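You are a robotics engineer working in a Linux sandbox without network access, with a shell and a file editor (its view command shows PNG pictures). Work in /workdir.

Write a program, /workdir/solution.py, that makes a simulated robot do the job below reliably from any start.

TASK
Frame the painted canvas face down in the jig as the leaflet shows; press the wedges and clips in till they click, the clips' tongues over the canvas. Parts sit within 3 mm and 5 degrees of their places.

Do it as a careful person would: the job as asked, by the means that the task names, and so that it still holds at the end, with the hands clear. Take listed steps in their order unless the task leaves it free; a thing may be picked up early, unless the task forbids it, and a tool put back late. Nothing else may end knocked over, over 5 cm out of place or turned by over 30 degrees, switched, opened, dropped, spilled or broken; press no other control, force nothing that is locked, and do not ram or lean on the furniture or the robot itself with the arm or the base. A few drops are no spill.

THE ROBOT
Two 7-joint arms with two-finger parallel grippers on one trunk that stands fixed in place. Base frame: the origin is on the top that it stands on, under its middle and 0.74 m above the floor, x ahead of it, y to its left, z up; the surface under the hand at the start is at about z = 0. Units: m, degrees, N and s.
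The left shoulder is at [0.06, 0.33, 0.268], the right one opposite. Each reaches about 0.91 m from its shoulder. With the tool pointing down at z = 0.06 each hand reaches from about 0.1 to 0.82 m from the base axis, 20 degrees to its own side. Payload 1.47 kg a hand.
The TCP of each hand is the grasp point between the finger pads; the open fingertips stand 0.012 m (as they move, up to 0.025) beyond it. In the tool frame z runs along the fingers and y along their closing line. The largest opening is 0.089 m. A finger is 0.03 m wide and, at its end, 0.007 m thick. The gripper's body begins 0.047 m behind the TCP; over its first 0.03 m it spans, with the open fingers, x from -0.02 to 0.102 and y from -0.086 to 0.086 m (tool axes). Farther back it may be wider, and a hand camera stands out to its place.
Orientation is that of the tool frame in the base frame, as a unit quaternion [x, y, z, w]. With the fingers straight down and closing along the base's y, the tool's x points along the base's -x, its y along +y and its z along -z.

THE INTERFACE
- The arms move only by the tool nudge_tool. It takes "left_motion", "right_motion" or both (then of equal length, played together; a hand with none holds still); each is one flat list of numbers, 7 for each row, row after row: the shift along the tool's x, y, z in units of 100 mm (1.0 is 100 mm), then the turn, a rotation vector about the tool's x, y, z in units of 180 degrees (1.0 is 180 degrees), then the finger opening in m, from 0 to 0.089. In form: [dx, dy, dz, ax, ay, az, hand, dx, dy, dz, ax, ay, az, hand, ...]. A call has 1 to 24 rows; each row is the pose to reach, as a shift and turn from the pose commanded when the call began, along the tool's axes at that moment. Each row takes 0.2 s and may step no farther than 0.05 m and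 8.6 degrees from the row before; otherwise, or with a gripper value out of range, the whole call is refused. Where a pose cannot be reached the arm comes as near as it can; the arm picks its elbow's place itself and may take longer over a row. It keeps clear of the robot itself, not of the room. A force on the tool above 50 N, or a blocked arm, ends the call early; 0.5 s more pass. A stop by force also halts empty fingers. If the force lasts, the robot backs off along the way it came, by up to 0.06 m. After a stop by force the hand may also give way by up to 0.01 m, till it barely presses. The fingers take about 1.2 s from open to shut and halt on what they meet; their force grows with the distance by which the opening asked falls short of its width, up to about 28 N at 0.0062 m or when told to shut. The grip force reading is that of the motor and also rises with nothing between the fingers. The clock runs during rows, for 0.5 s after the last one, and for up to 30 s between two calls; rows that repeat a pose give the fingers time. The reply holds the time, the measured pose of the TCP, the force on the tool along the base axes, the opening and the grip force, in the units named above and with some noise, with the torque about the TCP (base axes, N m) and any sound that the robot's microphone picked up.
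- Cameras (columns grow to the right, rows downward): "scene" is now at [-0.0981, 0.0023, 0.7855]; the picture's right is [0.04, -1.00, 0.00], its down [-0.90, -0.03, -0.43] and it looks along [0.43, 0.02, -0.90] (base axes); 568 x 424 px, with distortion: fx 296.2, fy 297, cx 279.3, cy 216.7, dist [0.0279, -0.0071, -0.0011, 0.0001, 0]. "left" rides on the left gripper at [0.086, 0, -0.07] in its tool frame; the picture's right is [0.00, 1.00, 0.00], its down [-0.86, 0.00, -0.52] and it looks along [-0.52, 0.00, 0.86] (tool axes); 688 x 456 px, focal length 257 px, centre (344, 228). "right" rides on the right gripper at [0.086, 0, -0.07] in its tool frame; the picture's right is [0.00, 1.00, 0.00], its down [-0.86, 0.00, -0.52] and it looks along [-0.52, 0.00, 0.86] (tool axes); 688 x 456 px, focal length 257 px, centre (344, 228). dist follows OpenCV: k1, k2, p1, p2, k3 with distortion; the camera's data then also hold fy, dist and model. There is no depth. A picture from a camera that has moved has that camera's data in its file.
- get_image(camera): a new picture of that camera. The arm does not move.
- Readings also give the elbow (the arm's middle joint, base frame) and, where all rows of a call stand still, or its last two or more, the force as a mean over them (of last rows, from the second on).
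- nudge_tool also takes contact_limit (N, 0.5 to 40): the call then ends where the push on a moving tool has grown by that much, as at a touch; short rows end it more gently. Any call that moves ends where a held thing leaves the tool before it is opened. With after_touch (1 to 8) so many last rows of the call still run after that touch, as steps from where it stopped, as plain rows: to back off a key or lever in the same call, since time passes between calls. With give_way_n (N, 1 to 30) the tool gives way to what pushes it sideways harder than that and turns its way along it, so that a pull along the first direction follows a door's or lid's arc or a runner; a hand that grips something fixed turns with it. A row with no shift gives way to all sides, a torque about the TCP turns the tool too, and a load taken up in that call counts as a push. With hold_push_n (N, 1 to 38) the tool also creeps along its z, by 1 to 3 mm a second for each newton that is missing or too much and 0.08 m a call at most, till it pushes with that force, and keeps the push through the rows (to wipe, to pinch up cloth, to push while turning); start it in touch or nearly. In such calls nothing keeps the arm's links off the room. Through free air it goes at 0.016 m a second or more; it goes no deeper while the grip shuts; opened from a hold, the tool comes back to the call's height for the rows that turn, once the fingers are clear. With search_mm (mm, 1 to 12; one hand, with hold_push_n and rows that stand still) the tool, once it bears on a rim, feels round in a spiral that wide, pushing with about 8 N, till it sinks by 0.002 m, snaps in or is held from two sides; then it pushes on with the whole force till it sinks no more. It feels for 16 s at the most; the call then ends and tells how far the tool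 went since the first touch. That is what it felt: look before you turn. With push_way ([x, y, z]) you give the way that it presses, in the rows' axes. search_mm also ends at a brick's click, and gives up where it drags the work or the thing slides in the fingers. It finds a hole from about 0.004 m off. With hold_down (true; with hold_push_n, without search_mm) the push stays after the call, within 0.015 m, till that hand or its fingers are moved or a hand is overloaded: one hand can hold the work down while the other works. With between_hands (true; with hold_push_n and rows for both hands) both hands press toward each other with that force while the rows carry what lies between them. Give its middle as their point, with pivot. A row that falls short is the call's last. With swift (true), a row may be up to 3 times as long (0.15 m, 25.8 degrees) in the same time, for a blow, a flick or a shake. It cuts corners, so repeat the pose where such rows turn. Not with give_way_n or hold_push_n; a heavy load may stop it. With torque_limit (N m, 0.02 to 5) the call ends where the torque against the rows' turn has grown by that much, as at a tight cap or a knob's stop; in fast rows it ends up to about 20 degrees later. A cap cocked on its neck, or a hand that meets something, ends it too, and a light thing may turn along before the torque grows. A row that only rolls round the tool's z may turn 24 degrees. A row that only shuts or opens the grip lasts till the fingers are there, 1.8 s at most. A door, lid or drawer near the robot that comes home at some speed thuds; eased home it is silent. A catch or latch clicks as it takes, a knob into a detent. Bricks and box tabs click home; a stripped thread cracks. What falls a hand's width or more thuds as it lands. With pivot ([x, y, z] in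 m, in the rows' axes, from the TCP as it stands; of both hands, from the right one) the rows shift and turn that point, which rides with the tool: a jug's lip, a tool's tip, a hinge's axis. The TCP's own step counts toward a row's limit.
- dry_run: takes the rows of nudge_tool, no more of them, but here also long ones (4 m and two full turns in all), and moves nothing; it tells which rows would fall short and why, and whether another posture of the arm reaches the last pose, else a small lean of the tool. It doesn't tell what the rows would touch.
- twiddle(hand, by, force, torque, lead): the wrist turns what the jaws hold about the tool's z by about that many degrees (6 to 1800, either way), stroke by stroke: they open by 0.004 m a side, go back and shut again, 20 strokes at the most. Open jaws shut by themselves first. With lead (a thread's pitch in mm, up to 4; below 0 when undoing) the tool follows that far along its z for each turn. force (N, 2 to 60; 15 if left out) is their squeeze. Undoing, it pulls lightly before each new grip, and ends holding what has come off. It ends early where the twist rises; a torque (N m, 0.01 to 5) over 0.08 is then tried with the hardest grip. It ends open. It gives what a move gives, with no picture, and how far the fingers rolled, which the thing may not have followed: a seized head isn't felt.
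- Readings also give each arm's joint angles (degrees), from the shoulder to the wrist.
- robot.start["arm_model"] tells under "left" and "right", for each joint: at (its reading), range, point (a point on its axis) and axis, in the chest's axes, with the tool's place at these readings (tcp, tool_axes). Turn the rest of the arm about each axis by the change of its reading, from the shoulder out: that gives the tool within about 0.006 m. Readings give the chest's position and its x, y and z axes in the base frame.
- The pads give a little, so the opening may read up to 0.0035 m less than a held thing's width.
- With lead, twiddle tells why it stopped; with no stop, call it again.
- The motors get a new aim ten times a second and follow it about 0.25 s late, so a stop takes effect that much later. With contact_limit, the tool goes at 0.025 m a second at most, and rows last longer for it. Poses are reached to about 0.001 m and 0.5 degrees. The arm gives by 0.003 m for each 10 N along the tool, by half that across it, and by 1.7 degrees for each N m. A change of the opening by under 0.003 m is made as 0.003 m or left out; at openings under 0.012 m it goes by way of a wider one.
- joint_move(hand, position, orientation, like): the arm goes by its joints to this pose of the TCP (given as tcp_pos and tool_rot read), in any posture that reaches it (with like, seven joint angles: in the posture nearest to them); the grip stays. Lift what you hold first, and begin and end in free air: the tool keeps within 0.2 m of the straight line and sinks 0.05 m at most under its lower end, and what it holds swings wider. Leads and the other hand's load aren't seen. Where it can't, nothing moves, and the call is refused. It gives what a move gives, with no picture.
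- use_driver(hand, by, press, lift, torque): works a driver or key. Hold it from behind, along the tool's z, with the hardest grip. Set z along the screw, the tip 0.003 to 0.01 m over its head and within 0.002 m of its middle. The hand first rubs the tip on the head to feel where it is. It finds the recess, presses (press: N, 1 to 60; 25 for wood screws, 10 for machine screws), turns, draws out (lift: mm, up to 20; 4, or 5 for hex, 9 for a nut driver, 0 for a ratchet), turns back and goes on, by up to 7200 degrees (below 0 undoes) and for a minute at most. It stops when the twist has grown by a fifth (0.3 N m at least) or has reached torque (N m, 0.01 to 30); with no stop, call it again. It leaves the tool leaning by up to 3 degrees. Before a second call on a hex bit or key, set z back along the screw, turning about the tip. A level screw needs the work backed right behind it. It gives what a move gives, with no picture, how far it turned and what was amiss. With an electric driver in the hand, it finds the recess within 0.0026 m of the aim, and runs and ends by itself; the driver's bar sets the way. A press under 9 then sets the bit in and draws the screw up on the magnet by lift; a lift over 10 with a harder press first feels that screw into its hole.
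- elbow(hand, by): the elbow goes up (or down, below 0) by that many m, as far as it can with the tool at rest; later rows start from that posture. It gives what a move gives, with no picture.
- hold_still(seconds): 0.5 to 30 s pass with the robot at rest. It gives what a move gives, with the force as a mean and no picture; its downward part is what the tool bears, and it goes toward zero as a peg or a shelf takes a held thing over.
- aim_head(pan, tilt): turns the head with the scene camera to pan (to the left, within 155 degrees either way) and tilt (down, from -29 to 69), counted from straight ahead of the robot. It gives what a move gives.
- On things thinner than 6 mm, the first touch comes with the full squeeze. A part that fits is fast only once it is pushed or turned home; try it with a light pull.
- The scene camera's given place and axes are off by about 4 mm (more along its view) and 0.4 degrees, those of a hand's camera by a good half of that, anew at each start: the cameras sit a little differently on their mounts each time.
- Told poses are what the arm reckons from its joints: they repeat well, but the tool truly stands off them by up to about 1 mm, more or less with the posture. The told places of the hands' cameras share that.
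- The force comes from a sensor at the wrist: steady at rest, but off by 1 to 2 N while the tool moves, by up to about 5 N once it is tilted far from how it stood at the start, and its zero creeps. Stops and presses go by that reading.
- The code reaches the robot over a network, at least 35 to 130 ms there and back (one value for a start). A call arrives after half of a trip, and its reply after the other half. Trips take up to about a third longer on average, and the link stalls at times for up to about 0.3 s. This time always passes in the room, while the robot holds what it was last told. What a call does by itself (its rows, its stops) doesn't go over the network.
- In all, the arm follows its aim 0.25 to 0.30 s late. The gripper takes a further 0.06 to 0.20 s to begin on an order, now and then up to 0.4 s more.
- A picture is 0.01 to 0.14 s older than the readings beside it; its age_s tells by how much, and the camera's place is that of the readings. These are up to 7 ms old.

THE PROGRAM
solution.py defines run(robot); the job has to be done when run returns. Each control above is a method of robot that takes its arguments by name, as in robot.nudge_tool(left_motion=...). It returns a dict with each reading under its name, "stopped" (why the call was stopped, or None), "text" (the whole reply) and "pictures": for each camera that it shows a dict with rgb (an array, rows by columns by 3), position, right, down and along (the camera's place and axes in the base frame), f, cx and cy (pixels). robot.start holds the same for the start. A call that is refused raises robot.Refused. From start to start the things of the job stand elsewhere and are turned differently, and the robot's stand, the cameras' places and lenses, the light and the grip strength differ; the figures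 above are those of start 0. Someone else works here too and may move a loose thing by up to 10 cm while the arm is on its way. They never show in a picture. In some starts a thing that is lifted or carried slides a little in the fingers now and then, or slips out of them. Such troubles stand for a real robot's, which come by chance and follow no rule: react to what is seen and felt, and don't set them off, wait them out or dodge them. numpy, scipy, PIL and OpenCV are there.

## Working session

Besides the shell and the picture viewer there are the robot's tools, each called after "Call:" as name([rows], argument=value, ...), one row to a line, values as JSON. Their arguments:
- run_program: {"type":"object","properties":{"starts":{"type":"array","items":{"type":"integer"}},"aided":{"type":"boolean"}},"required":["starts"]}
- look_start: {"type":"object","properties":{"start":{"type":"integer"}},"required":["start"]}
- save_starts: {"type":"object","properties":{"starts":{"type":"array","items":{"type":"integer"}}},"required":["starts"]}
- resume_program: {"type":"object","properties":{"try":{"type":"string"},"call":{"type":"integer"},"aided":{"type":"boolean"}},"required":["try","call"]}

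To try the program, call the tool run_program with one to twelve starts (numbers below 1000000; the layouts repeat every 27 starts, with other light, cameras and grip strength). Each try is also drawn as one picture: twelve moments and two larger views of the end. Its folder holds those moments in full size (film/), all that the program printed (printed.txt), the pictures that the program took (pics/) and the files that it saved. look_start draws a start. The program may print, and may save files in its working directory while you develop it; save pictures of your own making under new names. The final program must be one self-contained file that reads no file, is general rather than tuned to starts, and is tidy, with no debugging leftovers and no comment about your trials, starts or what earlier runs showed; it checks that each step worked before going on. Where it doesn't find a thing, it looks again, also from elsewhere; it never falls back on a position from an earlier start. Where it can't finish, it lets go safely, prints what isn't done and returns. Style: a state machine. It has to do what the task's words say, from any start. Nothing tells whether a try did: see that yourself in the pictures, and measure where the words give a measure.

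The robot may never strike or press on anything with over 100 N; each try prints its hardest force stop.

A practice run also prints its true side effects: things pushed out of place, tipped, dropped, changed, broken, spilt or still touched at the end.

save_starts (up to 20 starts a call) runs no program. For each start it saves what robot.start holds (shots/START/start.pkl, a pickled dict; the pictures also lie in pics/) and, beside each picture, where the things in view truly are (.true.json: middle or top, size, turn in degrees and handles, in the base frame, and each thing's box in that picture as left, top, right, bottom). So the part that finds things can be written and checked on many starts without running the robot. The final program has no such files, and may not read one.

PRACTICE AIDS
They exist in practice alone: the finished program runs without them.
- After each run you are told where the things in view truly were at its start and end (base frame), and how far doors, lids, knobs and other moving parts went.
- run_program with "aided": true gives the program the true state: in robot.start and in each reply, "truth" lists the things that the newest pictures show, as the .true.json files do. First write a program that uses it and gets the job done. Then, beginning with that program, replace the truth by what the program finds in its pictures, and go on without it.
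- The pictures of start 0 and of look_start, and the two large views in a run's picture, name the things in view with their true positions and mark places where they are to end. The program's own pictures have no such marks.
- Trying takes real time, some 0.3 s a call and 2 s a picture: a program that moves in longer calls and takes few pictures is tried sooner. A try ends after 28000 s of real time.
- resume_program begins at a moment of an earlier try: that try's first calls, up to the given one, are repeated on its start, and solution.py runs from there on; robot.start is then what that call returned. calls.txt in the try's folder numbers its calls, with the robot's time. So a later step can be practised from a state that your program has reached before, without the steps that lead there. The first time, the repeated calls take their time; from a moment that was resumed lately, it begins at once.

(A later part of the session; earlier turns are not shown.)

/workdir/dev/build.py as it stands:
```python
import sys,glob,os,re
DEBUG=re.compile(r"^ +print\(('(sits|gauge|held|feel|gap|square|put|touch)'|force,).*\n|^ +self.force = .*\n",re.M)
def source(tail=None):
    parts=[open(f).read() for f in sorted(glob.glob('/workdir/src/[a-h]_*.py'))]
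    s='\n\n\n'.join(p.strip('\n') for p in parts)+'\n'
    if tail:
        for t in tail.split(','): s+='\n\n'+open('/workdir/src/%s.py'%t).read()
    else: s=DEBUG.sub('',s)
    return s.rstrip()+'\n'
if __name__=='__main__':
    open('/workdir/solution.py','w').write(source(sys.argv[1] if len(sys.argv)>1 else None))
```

View /tmp/c.png

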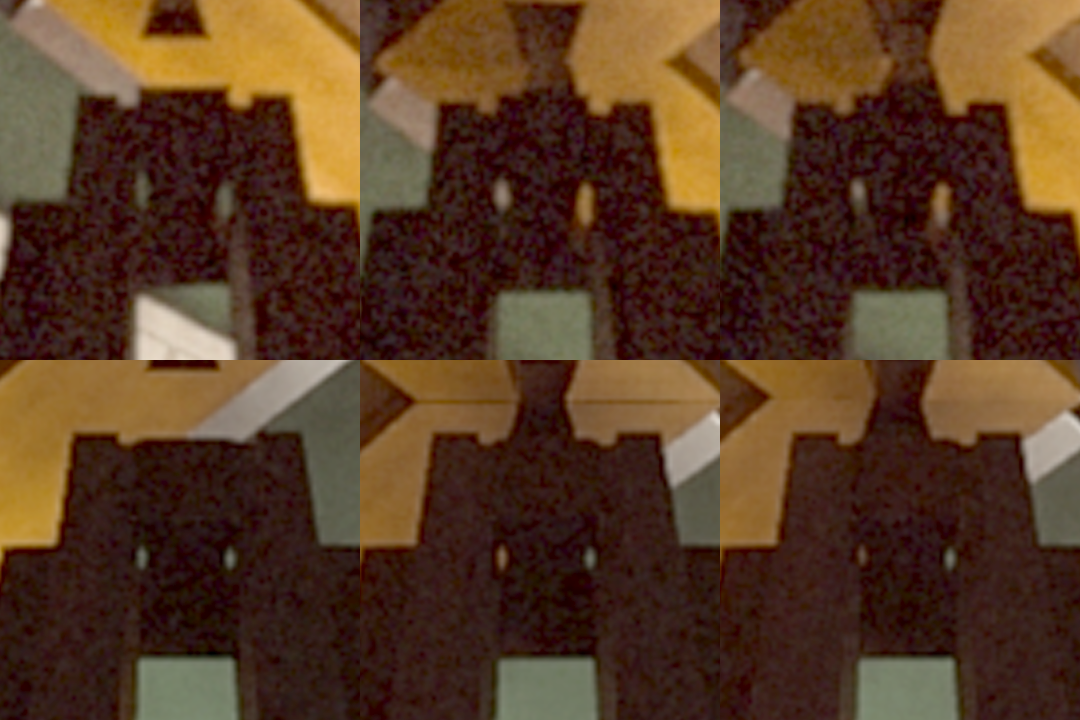

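```bash
cd /workdir/dev; python3 build.py; python3 lint.py; awk 'length>120' ../solution.py | wc -l; wc -l ../solution.py; ls /workdir; ls /workdir/src
```

```text
once []
attrs never read set()
undefined self top
undefined points top
undefined feet top
undefined enter top
undefined leave top
0
2314 ../solution.py
dev
pics
runs
shots
solution.py
src
src_v1
src_v2
src_v3
src_v4
src_v5
src_v6
src_v7
src_v8
start0
a_geom.py
b_shapes.py
c_vision.py
d_arm.py
e_scene.py
f_plan.py
g_job.py
h_run.py
t_data.py
t_log.py
t_slip.py
t_survey.py
t_x.py
t_y.py
```

```bash
cd /workdir; sed -n 1,420p solution.py
```

```text
"""Frame the painted canvas face down in the jig: mouldings, wedges, canvas, clips.

Lengths are in mm, angles in degrees unless noted, and poses are 4x4 matrices in the base frame.
Everything is found with the two hand cameras, by fitting the edges of solid models to their
pictures. The job itself is the state machine in the class Job, at the end of the file.
"""
import contextlib
import functools
import heapq
import itertools
import math
from dataclasses import dataclass, replace

import cv2
import numpy as np
from numpy.lib.stride_tricks import sliding_window_view
from scipy.optimize import linprog
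from scipy.spatial import ConvexHull
from scipy.spatial.transform import Rotation

X, Y, Z = np.eye(3)


class Trouble(Exception):
    """A step did not go as planned; the job lets go, looks again and tries anew."""


# ------------------------------------------------------------------ rigid motions

def make_pose(rotation, position):
    pose = np.eye(4)
    pose[:3, :3], pose[:3, 3] = rotation, position
    return pose


def shift(x=0.0, y=0.0, z=0.0):
    return make_pose(np.eye(3), (x, y, z))


def turn(axis, degrees):
    return twist(np.r_[0.0, 0.0, 0.0, np.asarray(axis, float) * math.radians(degrees)])


def twist(six):
    """The pose given by a shift and a rotation vector in radians."""
    return make_pose(cv2.Rodrigues(np.array(six[3:], float))[0], six[:3])


def untwist(pose):
    return np.r_[pose[:3, 3], Rotation.from_matrix(pose[:3, :3]).as_rotvec()]


def inverse(pose):
    return make_pose(pose[:3, :3].T, -pose[:3, :3].T @ pose[:3, 3])


def apply(pose, points):
    return np.asarray(points, float) @ pose[:3, :3].T + pose[:3, 3]


def apply_many(poses, points):
    return points @ poses[:, :3, :3].transpose(0, 2, 1) + poses[:, None, :3, 3]


def unit(vectors):
    return vectors / np.maximum(np.linalg.norm(vectors, axis=-1, keepdims=True), 1e-12)


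def align(source, target):
    """The shortest turn that takes one unit vector to another."""
    axis = np.cross(source, target)
    if np.linalg.norm(axis) < 1e-9:
        axis = np.cross(source, Y if abs(source[1]) < 0.9 else X)
    return turn(unit(axis), math.degrees(math.acos(np.clip(source @ target, -1.0, 1.0))))


def mean_pose(poses):
    """The mean of poses that lie close together."""
    return poses[0] @ twist(np.mean([untwist(inverse(poses[0]) @ pose) for pose in poses], axis=0))


def apart(first, second):
    """The distance and the angle between two poses."""
    gap = untwist(inverse(first) @ second)
    return np.linalg.norm(gap[:3]), math.degrees(np.linalg.norm(gap[3:]))


# ------------------------------------------------------------------ convex solids

def prism(outline, bottom, top, top_outline=None):
    top_outline = outline if top_outline is None else top_outline
    return np.array([(*p, bottom) for p in outline] + [(*p, top) for p in top_outline], float)


def box(*ranges):
    """Every combination of the given coordinates."""
    return np.stack(np.meshgrid(*ranges, indexing='ij'), axis=-1).reshape(-1, len(ranges)).astype(float)


def circle(radius, x=0.0, y=0.0, sides=12):
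    angles = (np.arange(sides) + 0.5) * 2 * np.pi / sides
    return np.c_[x + radius * np.cos(angles), y + radius * np.sin(angles)]


def sphere(count):
    """Directions spread evenly over all of space."""
    heights, angles = np.linspace(-1, 1, 2 * count + 1)[1::2], np.arange(count) * np.pi * (3 - 5 ** 0.5)
    return np.c_[np.sqrt(1 - heights[:, None] ** 2) * np.c_[np.cos(angles), np.sin(angles)], heights]


def level_grid(middle, half, step):
    """A square of level points around a middle, laid out like the pixels of a picture."""
    cells = np.arange(-half, half + step / 2, step)
    return middle + np.stack([*np.meshgrid(cells, cells), np.zeros((len(cells),) * 2)], axis=-1)


def loop(outline, z):
    """The segments of a closed level line."""
    corners = np.c_[np.asarray(outline, float), np.full(len(outline), z)]
    return list(zip(corners, np.roll(corners, -1, axis=0)))


class Solids:
    """Convex solids, kept as one list of bounding planes and the place where each solid begins."""

    def __init__(self, faces):
        self.faces = list(faces)
        self.planes = np.concatenate(self.faces)
        self.starts = np.cumsum([0] + [len(planes) for planes in self.faces[:-1]])

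    @classmethod
    def around(cls, corner_sets):
        return cls(np.unique(ConvexHull(c).equations.round(6) + 0.0, axis=0) for c in corner_sets)

    @classmethod
    def joined(cls, groups):
        return cls(planes for group in groups for planes in group.faces)

    def moved(self, pose):
        back = inverse(pose)
        return Solids(planes @ back for planes in self.faces)

    def distance(self, points):
        """A lower bound for each point's distance from the solids, negative inside them."""
        heights = self.planes[:, :3] @ points.reshape(-1, 3).T + self.planes[:, 3:]
        return np.maximum.reduceat(heights, self.starts).min(axis=0).reshape(points.shape[:-1])

    def _spans(self, points, ends, skin):
        """At which shares of the way from each point to its end each solid, shrunk by skin, begins and ends."""
        depth = -(self.planes[:, :3] @ points.T + self.planes[:, 3:] + skin)
        slope = self.planes[:, :3] @ (ends - points).T
        share = depth / np.where(np.abs(slope) < 1e-9, 1e-9, slope)
        enter = np.maximum.reduceat(np.where(slope <= -1e-9, share, 0.0), self.starts)
        leave = np.minimum.reduceat(np.where(slope > -1e-9, share, 1.0), self.starts)
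        return np.maximum(enter, 0.0), np.minimum(leave, 1.0)

    def hide(self, points, eye):
        """Whether a solid lies between each point and the eye."""
        enter, leave = self._spans(points, eye, 0.03)
        return (leave > enter).any(axis=0)

    def top(self, points):
        """The height of the solids at each point's place on the bench, up to 100."""
        feet = points * (1, 1, 0)
        enter, leave = self._spans(feet, feet + 100 * Z, -0.03)
        return 100 * np.where(leave > enter, leave, 0.0).max(axis=0)


class Shape:
    """A union of convex solids with sample points along its edges and over its faces."""

    def __init__(self, corner_sets, step, lines=(), coarse=None):
        self.corner_sets = [np.asarray(corners, float) for corners in corner_sets]
        self.corners, self.step, self.lines = np.concatenate(self.corner_sets), step, lines
        self.middle = (self.corners.min(axis=0) + self.corners.max(axis=0)) / 2
        self.radius = np.linalg.norm(self.corners - self.middle, axis=1).max()
        self.solids = Solids.around(self.corner_sets)
        self.coarse = self.solids if coarse is None else Solids.around(coarse)
        hulls = [ConvexHull(corners) for corners in self.corner_sets]
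        self._sample_edges(hulls, lines, step)
        self._sample_faces(hulls, 1.5 * step)

    def squeezed(self, pose, share):
        """This shape at a pose, squeezed along y to a share of its width."""
        corner_sets, lines = ([apply(pose, points) * (1, share, 1) for points in group]
                              for group in (self.corner_sets, self.lines))
        return Shape(corner_sets, self.step, lines)

    def edges_seen(self, eye, every=1):
        """The edge points that an eye sees, and which of them lie where the surface turns away."""
        facing = (self.sides[:, ::every] * (eye - self.points[::every])).sum(axis=2) > 0
        outline = facing[0] != facing[1]
        seen = outline | ~self.rounded[::every]
        seen[seen] = ~self.solids.hide(self.points[::every][seen], eye)
        return np.flatnonzero(seen) * every, outline[seen]

    def _sample_edges(self, hulls, lines, step):
        edges = [(a, b, np.zeros(3), np.zeros(3)) for a, b in lines]
        for hull in hulls:
            normals = hull.equations[:, :3]
            for i, neighbours in enumerate(hull.neighbors):
                for j in neighbours:
                    if j > i and normals[i] @ normals[j] < 0.9999:
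                        a, b = hull.points[np.intersect1d(hull.simplices[i], hull.simplices[j])]
                        edges.append((a, b, normals[i], normals[j]))
        rows = []
        for a, b, first, second in edges:
            length = np.linalg.norm(b - a)
            count = max(int(length / step), int(length > 0.7))
            rows += [(a + (b - a) * (k + 0.5) / count, (b - a) / length, first, second)
                     for k in range(count)]
        points, tangents, first, second = np.array(rows).transpose(1, 0, 2)
        # Where solids only join, exactly half or all of a small ring around the edge is inside.
        u = unit(np.cross(tangents, (0.31, 0.53, 0.79)))
        v = np.cross(tangents, u)
        ring = np.array([points + 0.1 * (c * u + s * v) for c, s in circle(1.0, sides=36)])
        inside = (self.solids.distance(ring) < 0).sum(axis=0)
        real = ((np.abs(inside - 18) > 1) & (inside < 35)) | ~first.any(axis=1)
        self.points, self.tangents = points[real], tangents[real]
        self.sides = np.stack([first[real], second[real]])
        self.rounded = (self.sides[0] * self.sides[1]).sum(axis=1) > 0.8

    def _sample_faces(self, hulls, step):
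        random = np.random.default_rng(0)
        points, normals = [], []
        for hull in hulls:
            for triangle, plane in zip(hull.points[hull.simplices], hull.equations):
                area = np.linalg.norm(np.cross(*(triangle[1:] - triangle[0]))) / 2
                count = int(area / step ** 2 + random.random())
                points.append(random.dirichlet(np.ones(3), count) @ triangle)
                normals.append(np.tile(plane[:3], (count, 1)))
        points, normals = np.concatenate(points), np.concatenate(normals)
        outside = self.solids.distance(points + 0.1 * normals) > 0
        self.skin, self.skin_normals = points[outside], normals[outside]


# ------------------------------------------------------------------ the things of the job

PLATE_TOP, STOP_TOP = 12.0, 19.1
FRAME_HALF, BACK_WIDTH, BACK_TOP, LIP_TOP = 107.0, 30.0, 17.25, 7.0
POCKET_ALONG, POCKET_FLOOR, HOLE_INSET = 25.5, 7.3, 15.0
WEDGE_HEIGHT, PIN_LENGTH, CLIP_TOP = 15.0, 8.0, 12.0
CANVAS_HALF, CANVAS_OPENING, CANVAS_DEPTH, PAD_TOP = 75.6, 42.5, 17.0, 4.0
BLOCK_TOP, BLOCK_HOLES = 14.0, (-77.5, -26.0, 26.0, 77.5)
QUARTERS = [turn(Z, 90 * k) for k in range(4)]


def jig_shape():
    """A plate with two stops on each side; the origin is under its middle."""
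    plate = box((-123.6, 123.6), (-123.6, 123.6), (0, PLATE_TOP))
    section = [(107.4, PLATE_TOP), (120.5, PLATE_TOP), (120.5, STOP_TOP), (109, STOP_TOP), (107.4, 16.3)]
    stops = [apply(quarter, [(x, side * y, z) for x, z in section for y in (50, 99.7)])
             for quarter in QUARTERS for side in (-1, 1)]
    return Shape([plate] + stops, 4.0)


def moulding_shape():
    """Back up and rebate toward +y; the origin is under the middle of the outer edge."""
    def mitred(width):
        return [(s * (FRAME_HALF - y), y) for s in (-1, 1) for y in (0, width)]

    def from_corner(along, deep):
        return np.array([FRAME_HALF - (along + deep) / 2 ** 0.5, (along - deep) / 2 ** 0.5])

    near_neck, far_neck = (from_corner(POCKET_ALONG + s * 3.25, 0) for s in (-1, 1))
    near_end, far_end = (from_corner(POCKET_ALONG + s * 6.2, 11.25) for s in (-1, 1))
    foot, inner, mirror = np.array([near_end[0], 0]), mitred(BACK_WIDTH)[3], np.array([-1, 1])
    tip = np.array([(FRAME_HALF, 0), near_neck, near_end, foot])
    bands = [np.array([foot, near_end, far_end]), np.array([far_end, far_neck, inner])]
    tops = [tip, tip * mirror] + [np.r_[band, band * mirror] for band in bands]
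    lower = [prism(mitred(37), 0, LIP_TOP), prism(mitred(BACK_WIDTH), LIP_TOP, POCKET_FLOOR)]
    return Shape(lower + [prism(top, POCKET_FLOOR, BACK_TOP) for top in tops], 2.0,
                 lines=loop(circle(3.3, 0, HOLE_INSET, 16), BACK_TOP),
                 coarse=[lower[0], prism(mitred(BACK_WIDTH), LIP_TOP, BACK_TOP)])


def wedge_shape():
    """A bow tie along x with a bevelled foot; the origin is under its waist."""
    outline = np.array([(0, -2.9), (0, 2.9), (10.85, -5.8), (10.85, 5.8)])
    foot = np.array([(0, -1.9), (0, 1.9), (9.8, -4.5), (9.8, 4.5)])
    half = np.r_[prism(outline, 2.7, WEDGE_HEIGHT), np.c_[foot, np.zeros(4)]]
    halves = [half, half * (-1, 1, 1)]
    return Shape(halves, 1.0, coarse=[np.concatenate(halves)])


def canvas_shape():
    """Face down; the origin is in the middle of the painted face."""
    outer, inner = CANVAS_HALF, CANVAS_OPENING
    bar = prism([(outer, -outer), (outer, outer), (inner, inner), (inner, -inner)], 4.5, CANVAS_DEPTH)
    return Shape([box((-outer, outer), (-outer, outer), (0, 4.5))] + [apply(q, bar) for q in QUARTERS],
                 3.0, lines=loop(circle(50.3 * 2 ** 0.5, sides=4), CANVAS_DEPTH))


def clip_shape():
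    """Tongue along +x and pin down; the origin is at the root of the pin."""
    body, tongue = box((-8, 8), (-8, 8), (0, CLIP_TOP)), box((8, 28), (-8, 8), (7.5, 10.4))
    pin = np.r_[prism(circle(2.3), -6, 0), prism(circle(1.0), -PIN_LENGTH, -6)]
    return Shape([body, tongue, pin], 1.0, coarse=[body, tongue, box((-2, 2), (-2, 2), (-PIN_LENGTH, 0))])


def block_shape():
    """A bar along x with four holes that hold clips upright."""
    holes = [line for x in BLOCK_HOLES for line in loop(circle(3.8, x, sides=16), BLOCK_TOP)]
    return Shape([box((-99.4, 99.4), (-19.5, 19.5), (0, BLOCK_TOP))], 3.0, lines=holes)


def leaflet_shape():
    """A board that leans back toward +x on a prop; the origin is in the middle of its foot."""
    board = [(x + thick, y, z) for x, z in ((0, 0), (147, 264)) for y in (-211, 211) for thick in (0, 3)]
    return Shape([board], 10.0, coarse=[board + [(200, y, 0) for y in (-211, 211)]])


SHAPES = {'jig': jig_shape(), 'moulding': moulding_shape(), 'wedge': wedge_shape(),
          'canvas': canvas_shape(), 'clip': clip_shape(), 'block': block_shape(),
          'leaflet': leaflet_shape(), 'pad': Shape([box((-87.5, 87.5), (-87.5, 87.5), (0, PAD_TOP))], 6.0)}
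SYMMETRIES = {'jig': QUARTERS, 'canvas': QUARTERS, 'pad': QUARTERS,
              'wedge': QUARTERS[::2], 'block': QUARTERS[::2]}


def likenesses(kind, pose):
    """All poses in which a thing of this kind looks the same as in the given one."""
    return [pose @ symmetry for symmetry in SYMMETRIES.get(kind, QUARTERS[:1])]


def nearest_likeness(kind, pose, reference):
    return max(likenesses(kind, pose), key=lambda p: np.trace(p[:3, :3].T @ reference[:3, :3]))


# ------------------------------------------------------------------ the hand, in the tool frame

WIDEST, FINGER_HALF, FINGER_THICK, PAD_LENGTH = 89.0, 15.0, 7.3, 37.0


def tip_reach(opening):
    """How far the fingertips stand beyond the TCP; the fingers swing on parallel links."""
    return math.sqrt(55.0 ** 2 - (opening / 2 - 9.0) ** 2) - 30.0


def finger_corners(opening):
    """The tip, pad, knuckle and links of both fingers, each as the corners of a convex solid."""
    gap, tip, wide = opening / 2, tip_reach(opening), (-FINGER_HALF, FINGER_HALF)
    pieces = [box(wide, (gap, gap + FINGER_THICK), (tip - 18, tip)),
              box(wide, (gap, gap + 12), (tip - PAD_LENGTH, tip - 17)),
              box((-12, 12), (gap + 2, gap + 17), (tip - 50, tip - PAD_LENGTH)),
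              np.r_[box((-12, 12), (gap + 2, gap + 17), (tip - 48,)),
                    box((-12, 12), (12, 62 + gap / 4), (-53, -70))]]
    return [piece * (1, side, 1) for piece in pieces for side in (-1, 1)]


def grid_over(corners, step):
    """Points over the faces of the box that holds these corners."""
    low, high = corners.min(axis=0), corners.max(axis=0)
    points = box(*[np.linspace(a, b, int((b - a) / step) + 2) for a, b in zip(low, high)])
    return points[((points == low) | (points == high)).any(axis=1)]


HAND_BODY = np.concatenate([grid_over(box((-20, 102), (-48, 48), (-77, -47)), 25),
                            grid_over(box((-38, 104), (-48, 48), (-150, -77)), 35),
                            grid_over(box((-38, 38), (-64, 64), (-140, -77)), 35),
                            grid_over(box((-57, -38), (-19, 19), (-140, -81)), 20)])


@functools.lru_cache(maxsize=200)
def hand_points(opening, step):
    """Points over the whole hand, at most step apart on the fingertips."""
    pieces = finger_corners(opening)
    links = [piece[:4] + share * (piece[4::2] - piece[:4]) for piece in pieces[6:] for share in (0.5, 1)]
    return np.concatenate([grid_over(piece, step) for piece in pieces[:2]]
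                          + [grid_over(piece, 2.5 * step) for piece in pieces[2:6]]
                          + pieces[6:] + links + [HAND_BODY])


# ------------------------------------------------------------------ pictures and edge fitting

BODY_ROW = 408      # the gripper's body fills the picture from about this row down
MAT_COLOUR = np.array([0.82, 1.0, 0.71])


def camera_pose(picture):
    axes = np.c_[picture['right'], picture['down'], picture['along']]
    return make_pose(Rotation.from_matrix(axes).as_matrix(), 1000 * np.asarray(picture['position']))


def ramp(values, low, high):
    return np.clip((values - low) / (high - low), 0, 1)


def grown(image, reach):
    """The largest value within so many pixels of each pixel."""
    return cv2.dilate(image, np.ones((2 * reach + 1,) * 2, np.uint8))


def white_balance(rgb):
    """The gains that take a camera's colour cast out, judged by the lighter half of the green mat."""
    pixels = cv2.blur(rgb.astype(np.float32), (5, 5))[::4, ::4].reshape(-1, 3) + 1
    red, green, blue = pixels.T
    mat = pixels[(green > 1.12 * np.sqrt(red * blue)) & (green > 0.93 * red) & (green > 25)]
    if len(mat) < 0.03 * len(pixels):
        return np.ones(3, np.float32)
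    colour = np.median(mat[mat[:, 1] >= np.median(mat[:, 1])], axis=0)
    return (MAT_COLOUR * colour[1] / colour).astype(np.float32)


def colour_shares(rgb):
    """For each pixel, how much it looks like the green mat, like wood, white or dark, and how it stands out."""
    red, green, blue = np.moveaxis(cv2.GaussianBlur(rgb, (0, 0), 0.6), 2, 0)
    light = (red + green + blue) / 3
    mat = ramp((green - (red + blue) / 2) / (light + 10), 0.06, 0.15) * ramp(green / (red + 1), 0.75, 0.85)
    mat_light = np.median(light[mat > 0.9]) if (mat > 0.9).mean() > 0.03 else 65.0
    wood = (1 - mat) * ramp((red - blue) / (red + blue + 20), 0.15, 0.23) * ramp(light / mat_light, 0.6, 0.9)
    white = (1 - mat - wood) * ramp(light / min(mat_light, 100), 1.4, 1.9)
    usual = cv2.medianBlur(cv2.resize(light, None, fx=0.2, fy=0.2).clip(0, 255).astype(np.uint8), 21)
    relative = light / (cv2.resize(usual, light.shape[::-1]) + 1.0)
    return {'mat': mat, 'wood': wood, 'white': white, 'dark': 1 - mat - wood - white,
            'lighter': np.maximum(white, ramp(relative, 0.9, 1.15)), 'darker': (1 - white) * ramp(relative, 1.45, 1.1)}


def sample_image(image, pixels):
    """Bilinear samples of an image at a two-dimensional array of (column, row) pairs."""
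    return cv2.remap(image, pixels.astype(np.float32), None, cv2.INTER_LINEAR,
```

Call:
run_program(starts=[132,131,127,133])

```text
start 132: the program ran to its end; ended at 903 s after 502 calls; force stops 0; side effects: none; picture: runs/057_start132/film.png
truly, at the start (base frame, m): frame molding middle [0.315, 0.035, 0.009], turned -180.0 degrees; frame molding middle [0.292, 0.113, 0.009], turned -174.0 degrees; frame molding middle [0.227, -0.343, 0.009], turned 173.0 degrees; frame molding middle [0.328, -0.433, 0.009], turned 10.0 degrees; painted canvas middle [0.277, -0.603, 0.013], turned -83.0 degrees; corner wedge middle [0.067, 0.088, 0.008], turned 17.0 degrees; canvas clip middle [0.356, 0.337, 0.008], turned 24.0 degrees; corner wedge middle [0.109, -0.007, 0.008], turned 124.0 degrees; canvas clip middle [0.593, 0.172, 0.008], turned 162.0 degrees; corner wedge middle [0.475, 0.166, 0.008], turned 135.0 degrees; canvas clip middle [0.38, 0.206, 0.008], turned -167.0 degrees; corner wedge middle [0.436, 0.398, 0.008], turned 24.0 degrees; canvas clip middle [0.061, 0.162, 0.008], turned -169.0 degrees; clip block middle [0.35, 0.27, 0.007], turned -90.0 degrees; framing leaflet middle [0.559, -0.099, 0.133], turned -83.0 degrees
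truly, at the end (base frame, m): frame molding middle [0.306, -0.062, 0.021], turned -180.0 degrees; frame molding middle [0.394, -0.15, 0.021], turned 90.0 degrees; frame molding middle [0.217, -0.151, 0.021], turned -90.0 degrees; frame molding middle [0.306, -0.239, 0.021], turned 0.0 degrees; painted canvas middle [0.306, -0.15, 0.028], turned -89.0 degrees; corner wedge middle [0.217, -0.24, 0.027], turned 90.0 degrees; canvas clip middle [0.306, -0.068, 0.031], turned -180.0 degrees; canvas clip middle [0.306, -0.232, 0.031], turned -1.0 degrees; corner wedge middle [0.395, -0.239, 0.027], turned -180.0 degrees; canvas clip middle [0.387, -0.15, 0.031], turned 90.0 degrees; corner wedge middle [0.394, -0.061, 0.027], turned -90.0 degrees; canvas clip middle [0.224, -0.151, 0.031], turned -90.0 degrees; felt pad middle [0.278, -0.603, 0.002], turned -83.0 degrees; brush rest middle [0.415, 0.9, 0.007], turned -90.0 degrees

start 131: the program ran to its end; ended at 1011 s after 527 calls; force stops 0; side effects: none; picture: runs/057_start131/film.png
truly, at the start (base frame, m): frame molding middle [0.318, 0.075, 0.009], turned -172.0 degrees; frame molding middle [0.323, 0.175, 0.009], turned -162.0 degrees; frame molding middle [0.315, -0.279, 0.009], turned -2.0 degrees; frame molding middle [0.336, -0.357, 0.009], turned 9.0 degrees; painted canvas middle [0.434, -0.528, 0.013], turned -125.0 degrees; corner wedge middle [0.163, 0.351, 0.008], turned -144.0 degrees; canvas clip middle [0.507, 0.369, 0.008], turned 162.0 degrees; corner wedge middle [0.51, 0.191, 0.008], turned -71.0 degrees; canvas clip middle [0.616, 0.238, 0.008], turned -115.0 degrees; corner wedge middle [0.463, 0.16, 0.008], turned -58.0 degrees; canvas clip middle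 [0.459, 0.07, 0.008], turned 133.0 degrees; corner wedge middle [0.252, 0.26, 0.008], turned -23.0 degrees; canvas clip middle [0.096, 0.13, 0.008], turned 33.0 degrees; framing leaflet middle [0.596, -0.094, 0.133], turned -92.0 degrees; clip block middle [0.35, 0.32, 0.007], turned -90.0 degrees
truly, at the end (base frame, m): frame molding middle [0.306, -0.012, 0.021], turned 180.0 degrees; frame molding middle [0.394, -0.101, 0.021], turned 90.0 degrees; frame molding middle [0.305, -0.189, 0.021], turned 0.0 degrees; frame molding middle [0.217, -0.1, 0.021], turned -90.0 degrees; painted canvas middle [0.305, -0.1, 0.028], turned 0.0 degrees; corner wedge middle [0.216, -0.189, 0.027], turned -90.0 degrees; canvas clip middle [0.306, -0.018, 0.031], turned -180.0 degrees; corner wedge middle [0.394, -0.189, 0.027], turned 179.0 degrees; canvas clip middle [0.223, -0.1, 0.031], turned -90.0 degrees; corner wedge middle [0.394, -0.012, 0.027], turned -90.0 degrees; canvas clip middle [0.387, -0.101, 0.031], turned 90.0 degrees; corner wedge middle [0.217, -0.011, 0.027], turned 0.0 degrees; canvas clip middle [0.305, -0.182, 0.031], turned 0.0 degrees; felt pad middle [0.434, -0.528, 0.002], turned -125.0 degrees; clip block middle [0.35, 0.32, 0.007], turned -90.0 degrees
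Trouble: the clip is not in the fingers
Trouble: the fingers met something above the clip
Trouble: the fingers met something above the clip
Trouble: the clip is not in the fingers

start 127: the program ran to its end; ended at 950 s after 496 calls; force stops 0; side effects: none; picture: runs/057_start127/film.png
truly, at the start (base frame, m): frame molding middle [0.226, 0.137, 0.009], turned -178.0 degrees; frame molding middle [0.265, 0.208, 0.009], turned -180.0 degrees; frame molding middle [0.088, -0.211, 0.009], turned -17.0 degrees; frame molding middle [0.359, -0.226, 0.009], turned 1.0 degrees; painted canvas middle [0.362, -0.447, 0.013], turned -85.0 degrees; corner wedge middle [0.078, 0.067, 0.008], turned 11.0 degrees; canvas clip middle [0.025, 0.17, 0.008], turned -30.0 degrees; corner wedge middle [0.317, 0.293, 0.008], turned 79.0 degrees; canvas clip middle [0.412, 0.369, 0.008], turned -38.0 degrees; corner wedge middle [0.429, 0.276, 0.008], turned -96.0 degrees; canvas clip middle [0.25, 0.302, 0.008], turned 0.0 degrees; corner wedge middle [0.471, 0.334, 0.008], turned 145.0 degrees; framing leaflet middle [0.501, 0.023, 0.133], turned -91.0 degrees; clip block middle [0.3, 0.37, 0.007], turned -90.0 degrees
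truly, at the end (base frame, m): frame molding middle [0.256, 0.038, 0.021], turned -180.0 degrees; frame molding middle [0.344, -0.051, 0.021], turned 90.0 degrees; frame molding middle [0.167, -0.051, 0.021], turned -90.0 degrees; frame molding middle [0.255, -0.139, 0.021], turned 0.0 degrees; painted canvas middle [0.255, -0.05, 0.028], turned -90.0 degrees; corner wedge middle [0.344, 0.038, 0.027], turned -90.0 degrees; canvas clip middle [0.174, -0.051, 0.031], turned -90.0 degrees; corner wedge middle [0.344, -0.139, 0.027], turned 0.0 degrees; canvas clip middle [0.337, -0.051, 0.031], turned 90.0 degrees; corner wedge middle [0.166, -0.14, 0.027], turned -90.0 degrees; canvas clip middle [0.256, 0.031, 0.031], turned -180.0 degrees; corner wedge middle [0.167, 0.038, 0.027], turned 1.0 degrees; canvas clip middle [0.255, -0.132, 0.031], turned 0.0 degrees; felt pad middle [0.362, -0.447, 0.002], turned -85.0 degrees; clip block middle [0.3, 0.37, 0.007], turned -90.0 degrees
Trouble: the moulding has been moved
Trouble: no clear path for the left arm

start 133: the program ran to its end; ended at 1037 s after 576 calls; force stops 0; side effects: none; picture: runs/057_start133/film.png
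truly, at the start (base frame, m): frame molding middle [0.237, 0.111, 0.009], turned 9.0 degrees; frame molding middle [0.339, 0.183, 0.009], turned -1.0 degrees; frame molding middle [0.22, -0.238, 0.009], turned -1.0 degrees; frame molding middle [0.307, -0.322, 0.009], turned 5.0 degrees; painted canvas middle [0.283, -0.497, 0.013], turned -75.0 degrees; corner wedge middle [0.505, 0.353, 0.008], turned -81.0 degrees; canvas clip middle [0.211, 0.253, 0.008], turned 143.0 degrees; corner wedge middle [0.454, 0.418, 0.008], turned -179.0 degrees; corner wedge middle [0.353, 0.255, 0.008], turned 38.0 degrees; corner wedge middle [0.298, 0.475, 0.008], turned -176.0 degrees; canvas clip middle [0.222, 0.315, 0.01], turned -103.0 degrees; framing leaflet middle [0.558, -0.106, 0.133], turned -91.0 degrees; clip block middle [0.313, 0.345, 0.007], turned -99.0 degrees
truly, at the end (base frame, m): frame molding middle [0.344, -0.051, 0.021], turned 90.0 degrees; frame molding middle [0.255, -0.139, 0.021], turned 0.0 degrees; frame molding middle [0.256, 0.038, 0.021], turned -180.0 degrees; frame molding middle [0.167, -0.051, 0.021], turned -90.0 degrees; painted canvas middle [0.255, -0.05, 0.028], turned 0.0 degrees; corner wedge middle [0.344, 0.038, 0.027], turned -91.0 degrees; canvas clip middle [0.256, 0.031, 0.031], turned 180.0 degrees; corner wedge middle [0.167, 0.038, 0.027], turned -180.0 degrees; canvas clip middle [0.337, -0.051, 0.031], turned 90.0 degrees; corner wedge middle [0.344, -0.139, 0.027], turned 0.0 degrees; canvas clip middle [0.173, -0.051, 0.031], turned -91.0 degrees; corner wedge middle [0.166, -0.14, 0.027], turned -90.0 degrees; canvas clip middle [0.255, -0.132, 0.031], turned 0.0 degrees; felt pad middle [0.283, -0.496, 0.002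], turned -75.0 degrees; clip block middle [0.312, 0.346, 0.007], turned -99.0 degrees
Trouble: the clip is not in the fingers
Trouble: the clip is not in the fingers
Trouble: the fingers met something above the clip
Trouble: the clip is not in the fingers
```

```bash
cd /workdir; ls runs | tail -8; cat runs/057_start131/printed.txt; echo; cat runs/057_start133/printed.txt; ls runs/057_start131; ls runs/057_start131/pics | wc -l
```

```text
055_start104
055_start105
055_start106
056_start105
057_start127
057_start131
057_start132
057_start133
Trouble: the clip is not in the fingers
Trouble: the fingers met something above the clip
Trouble: the fingers met something above the clip
Trouble: the clip is not in the fingers

Trouble: the clip is not in the fingers
Trouble: the clip is not in the fingers
Trouble: the fingers met something above the clip
Trouble: the clip is not in the fingers
calls.txt
film
film.png
pics
printed.txt
solution.py
184
```

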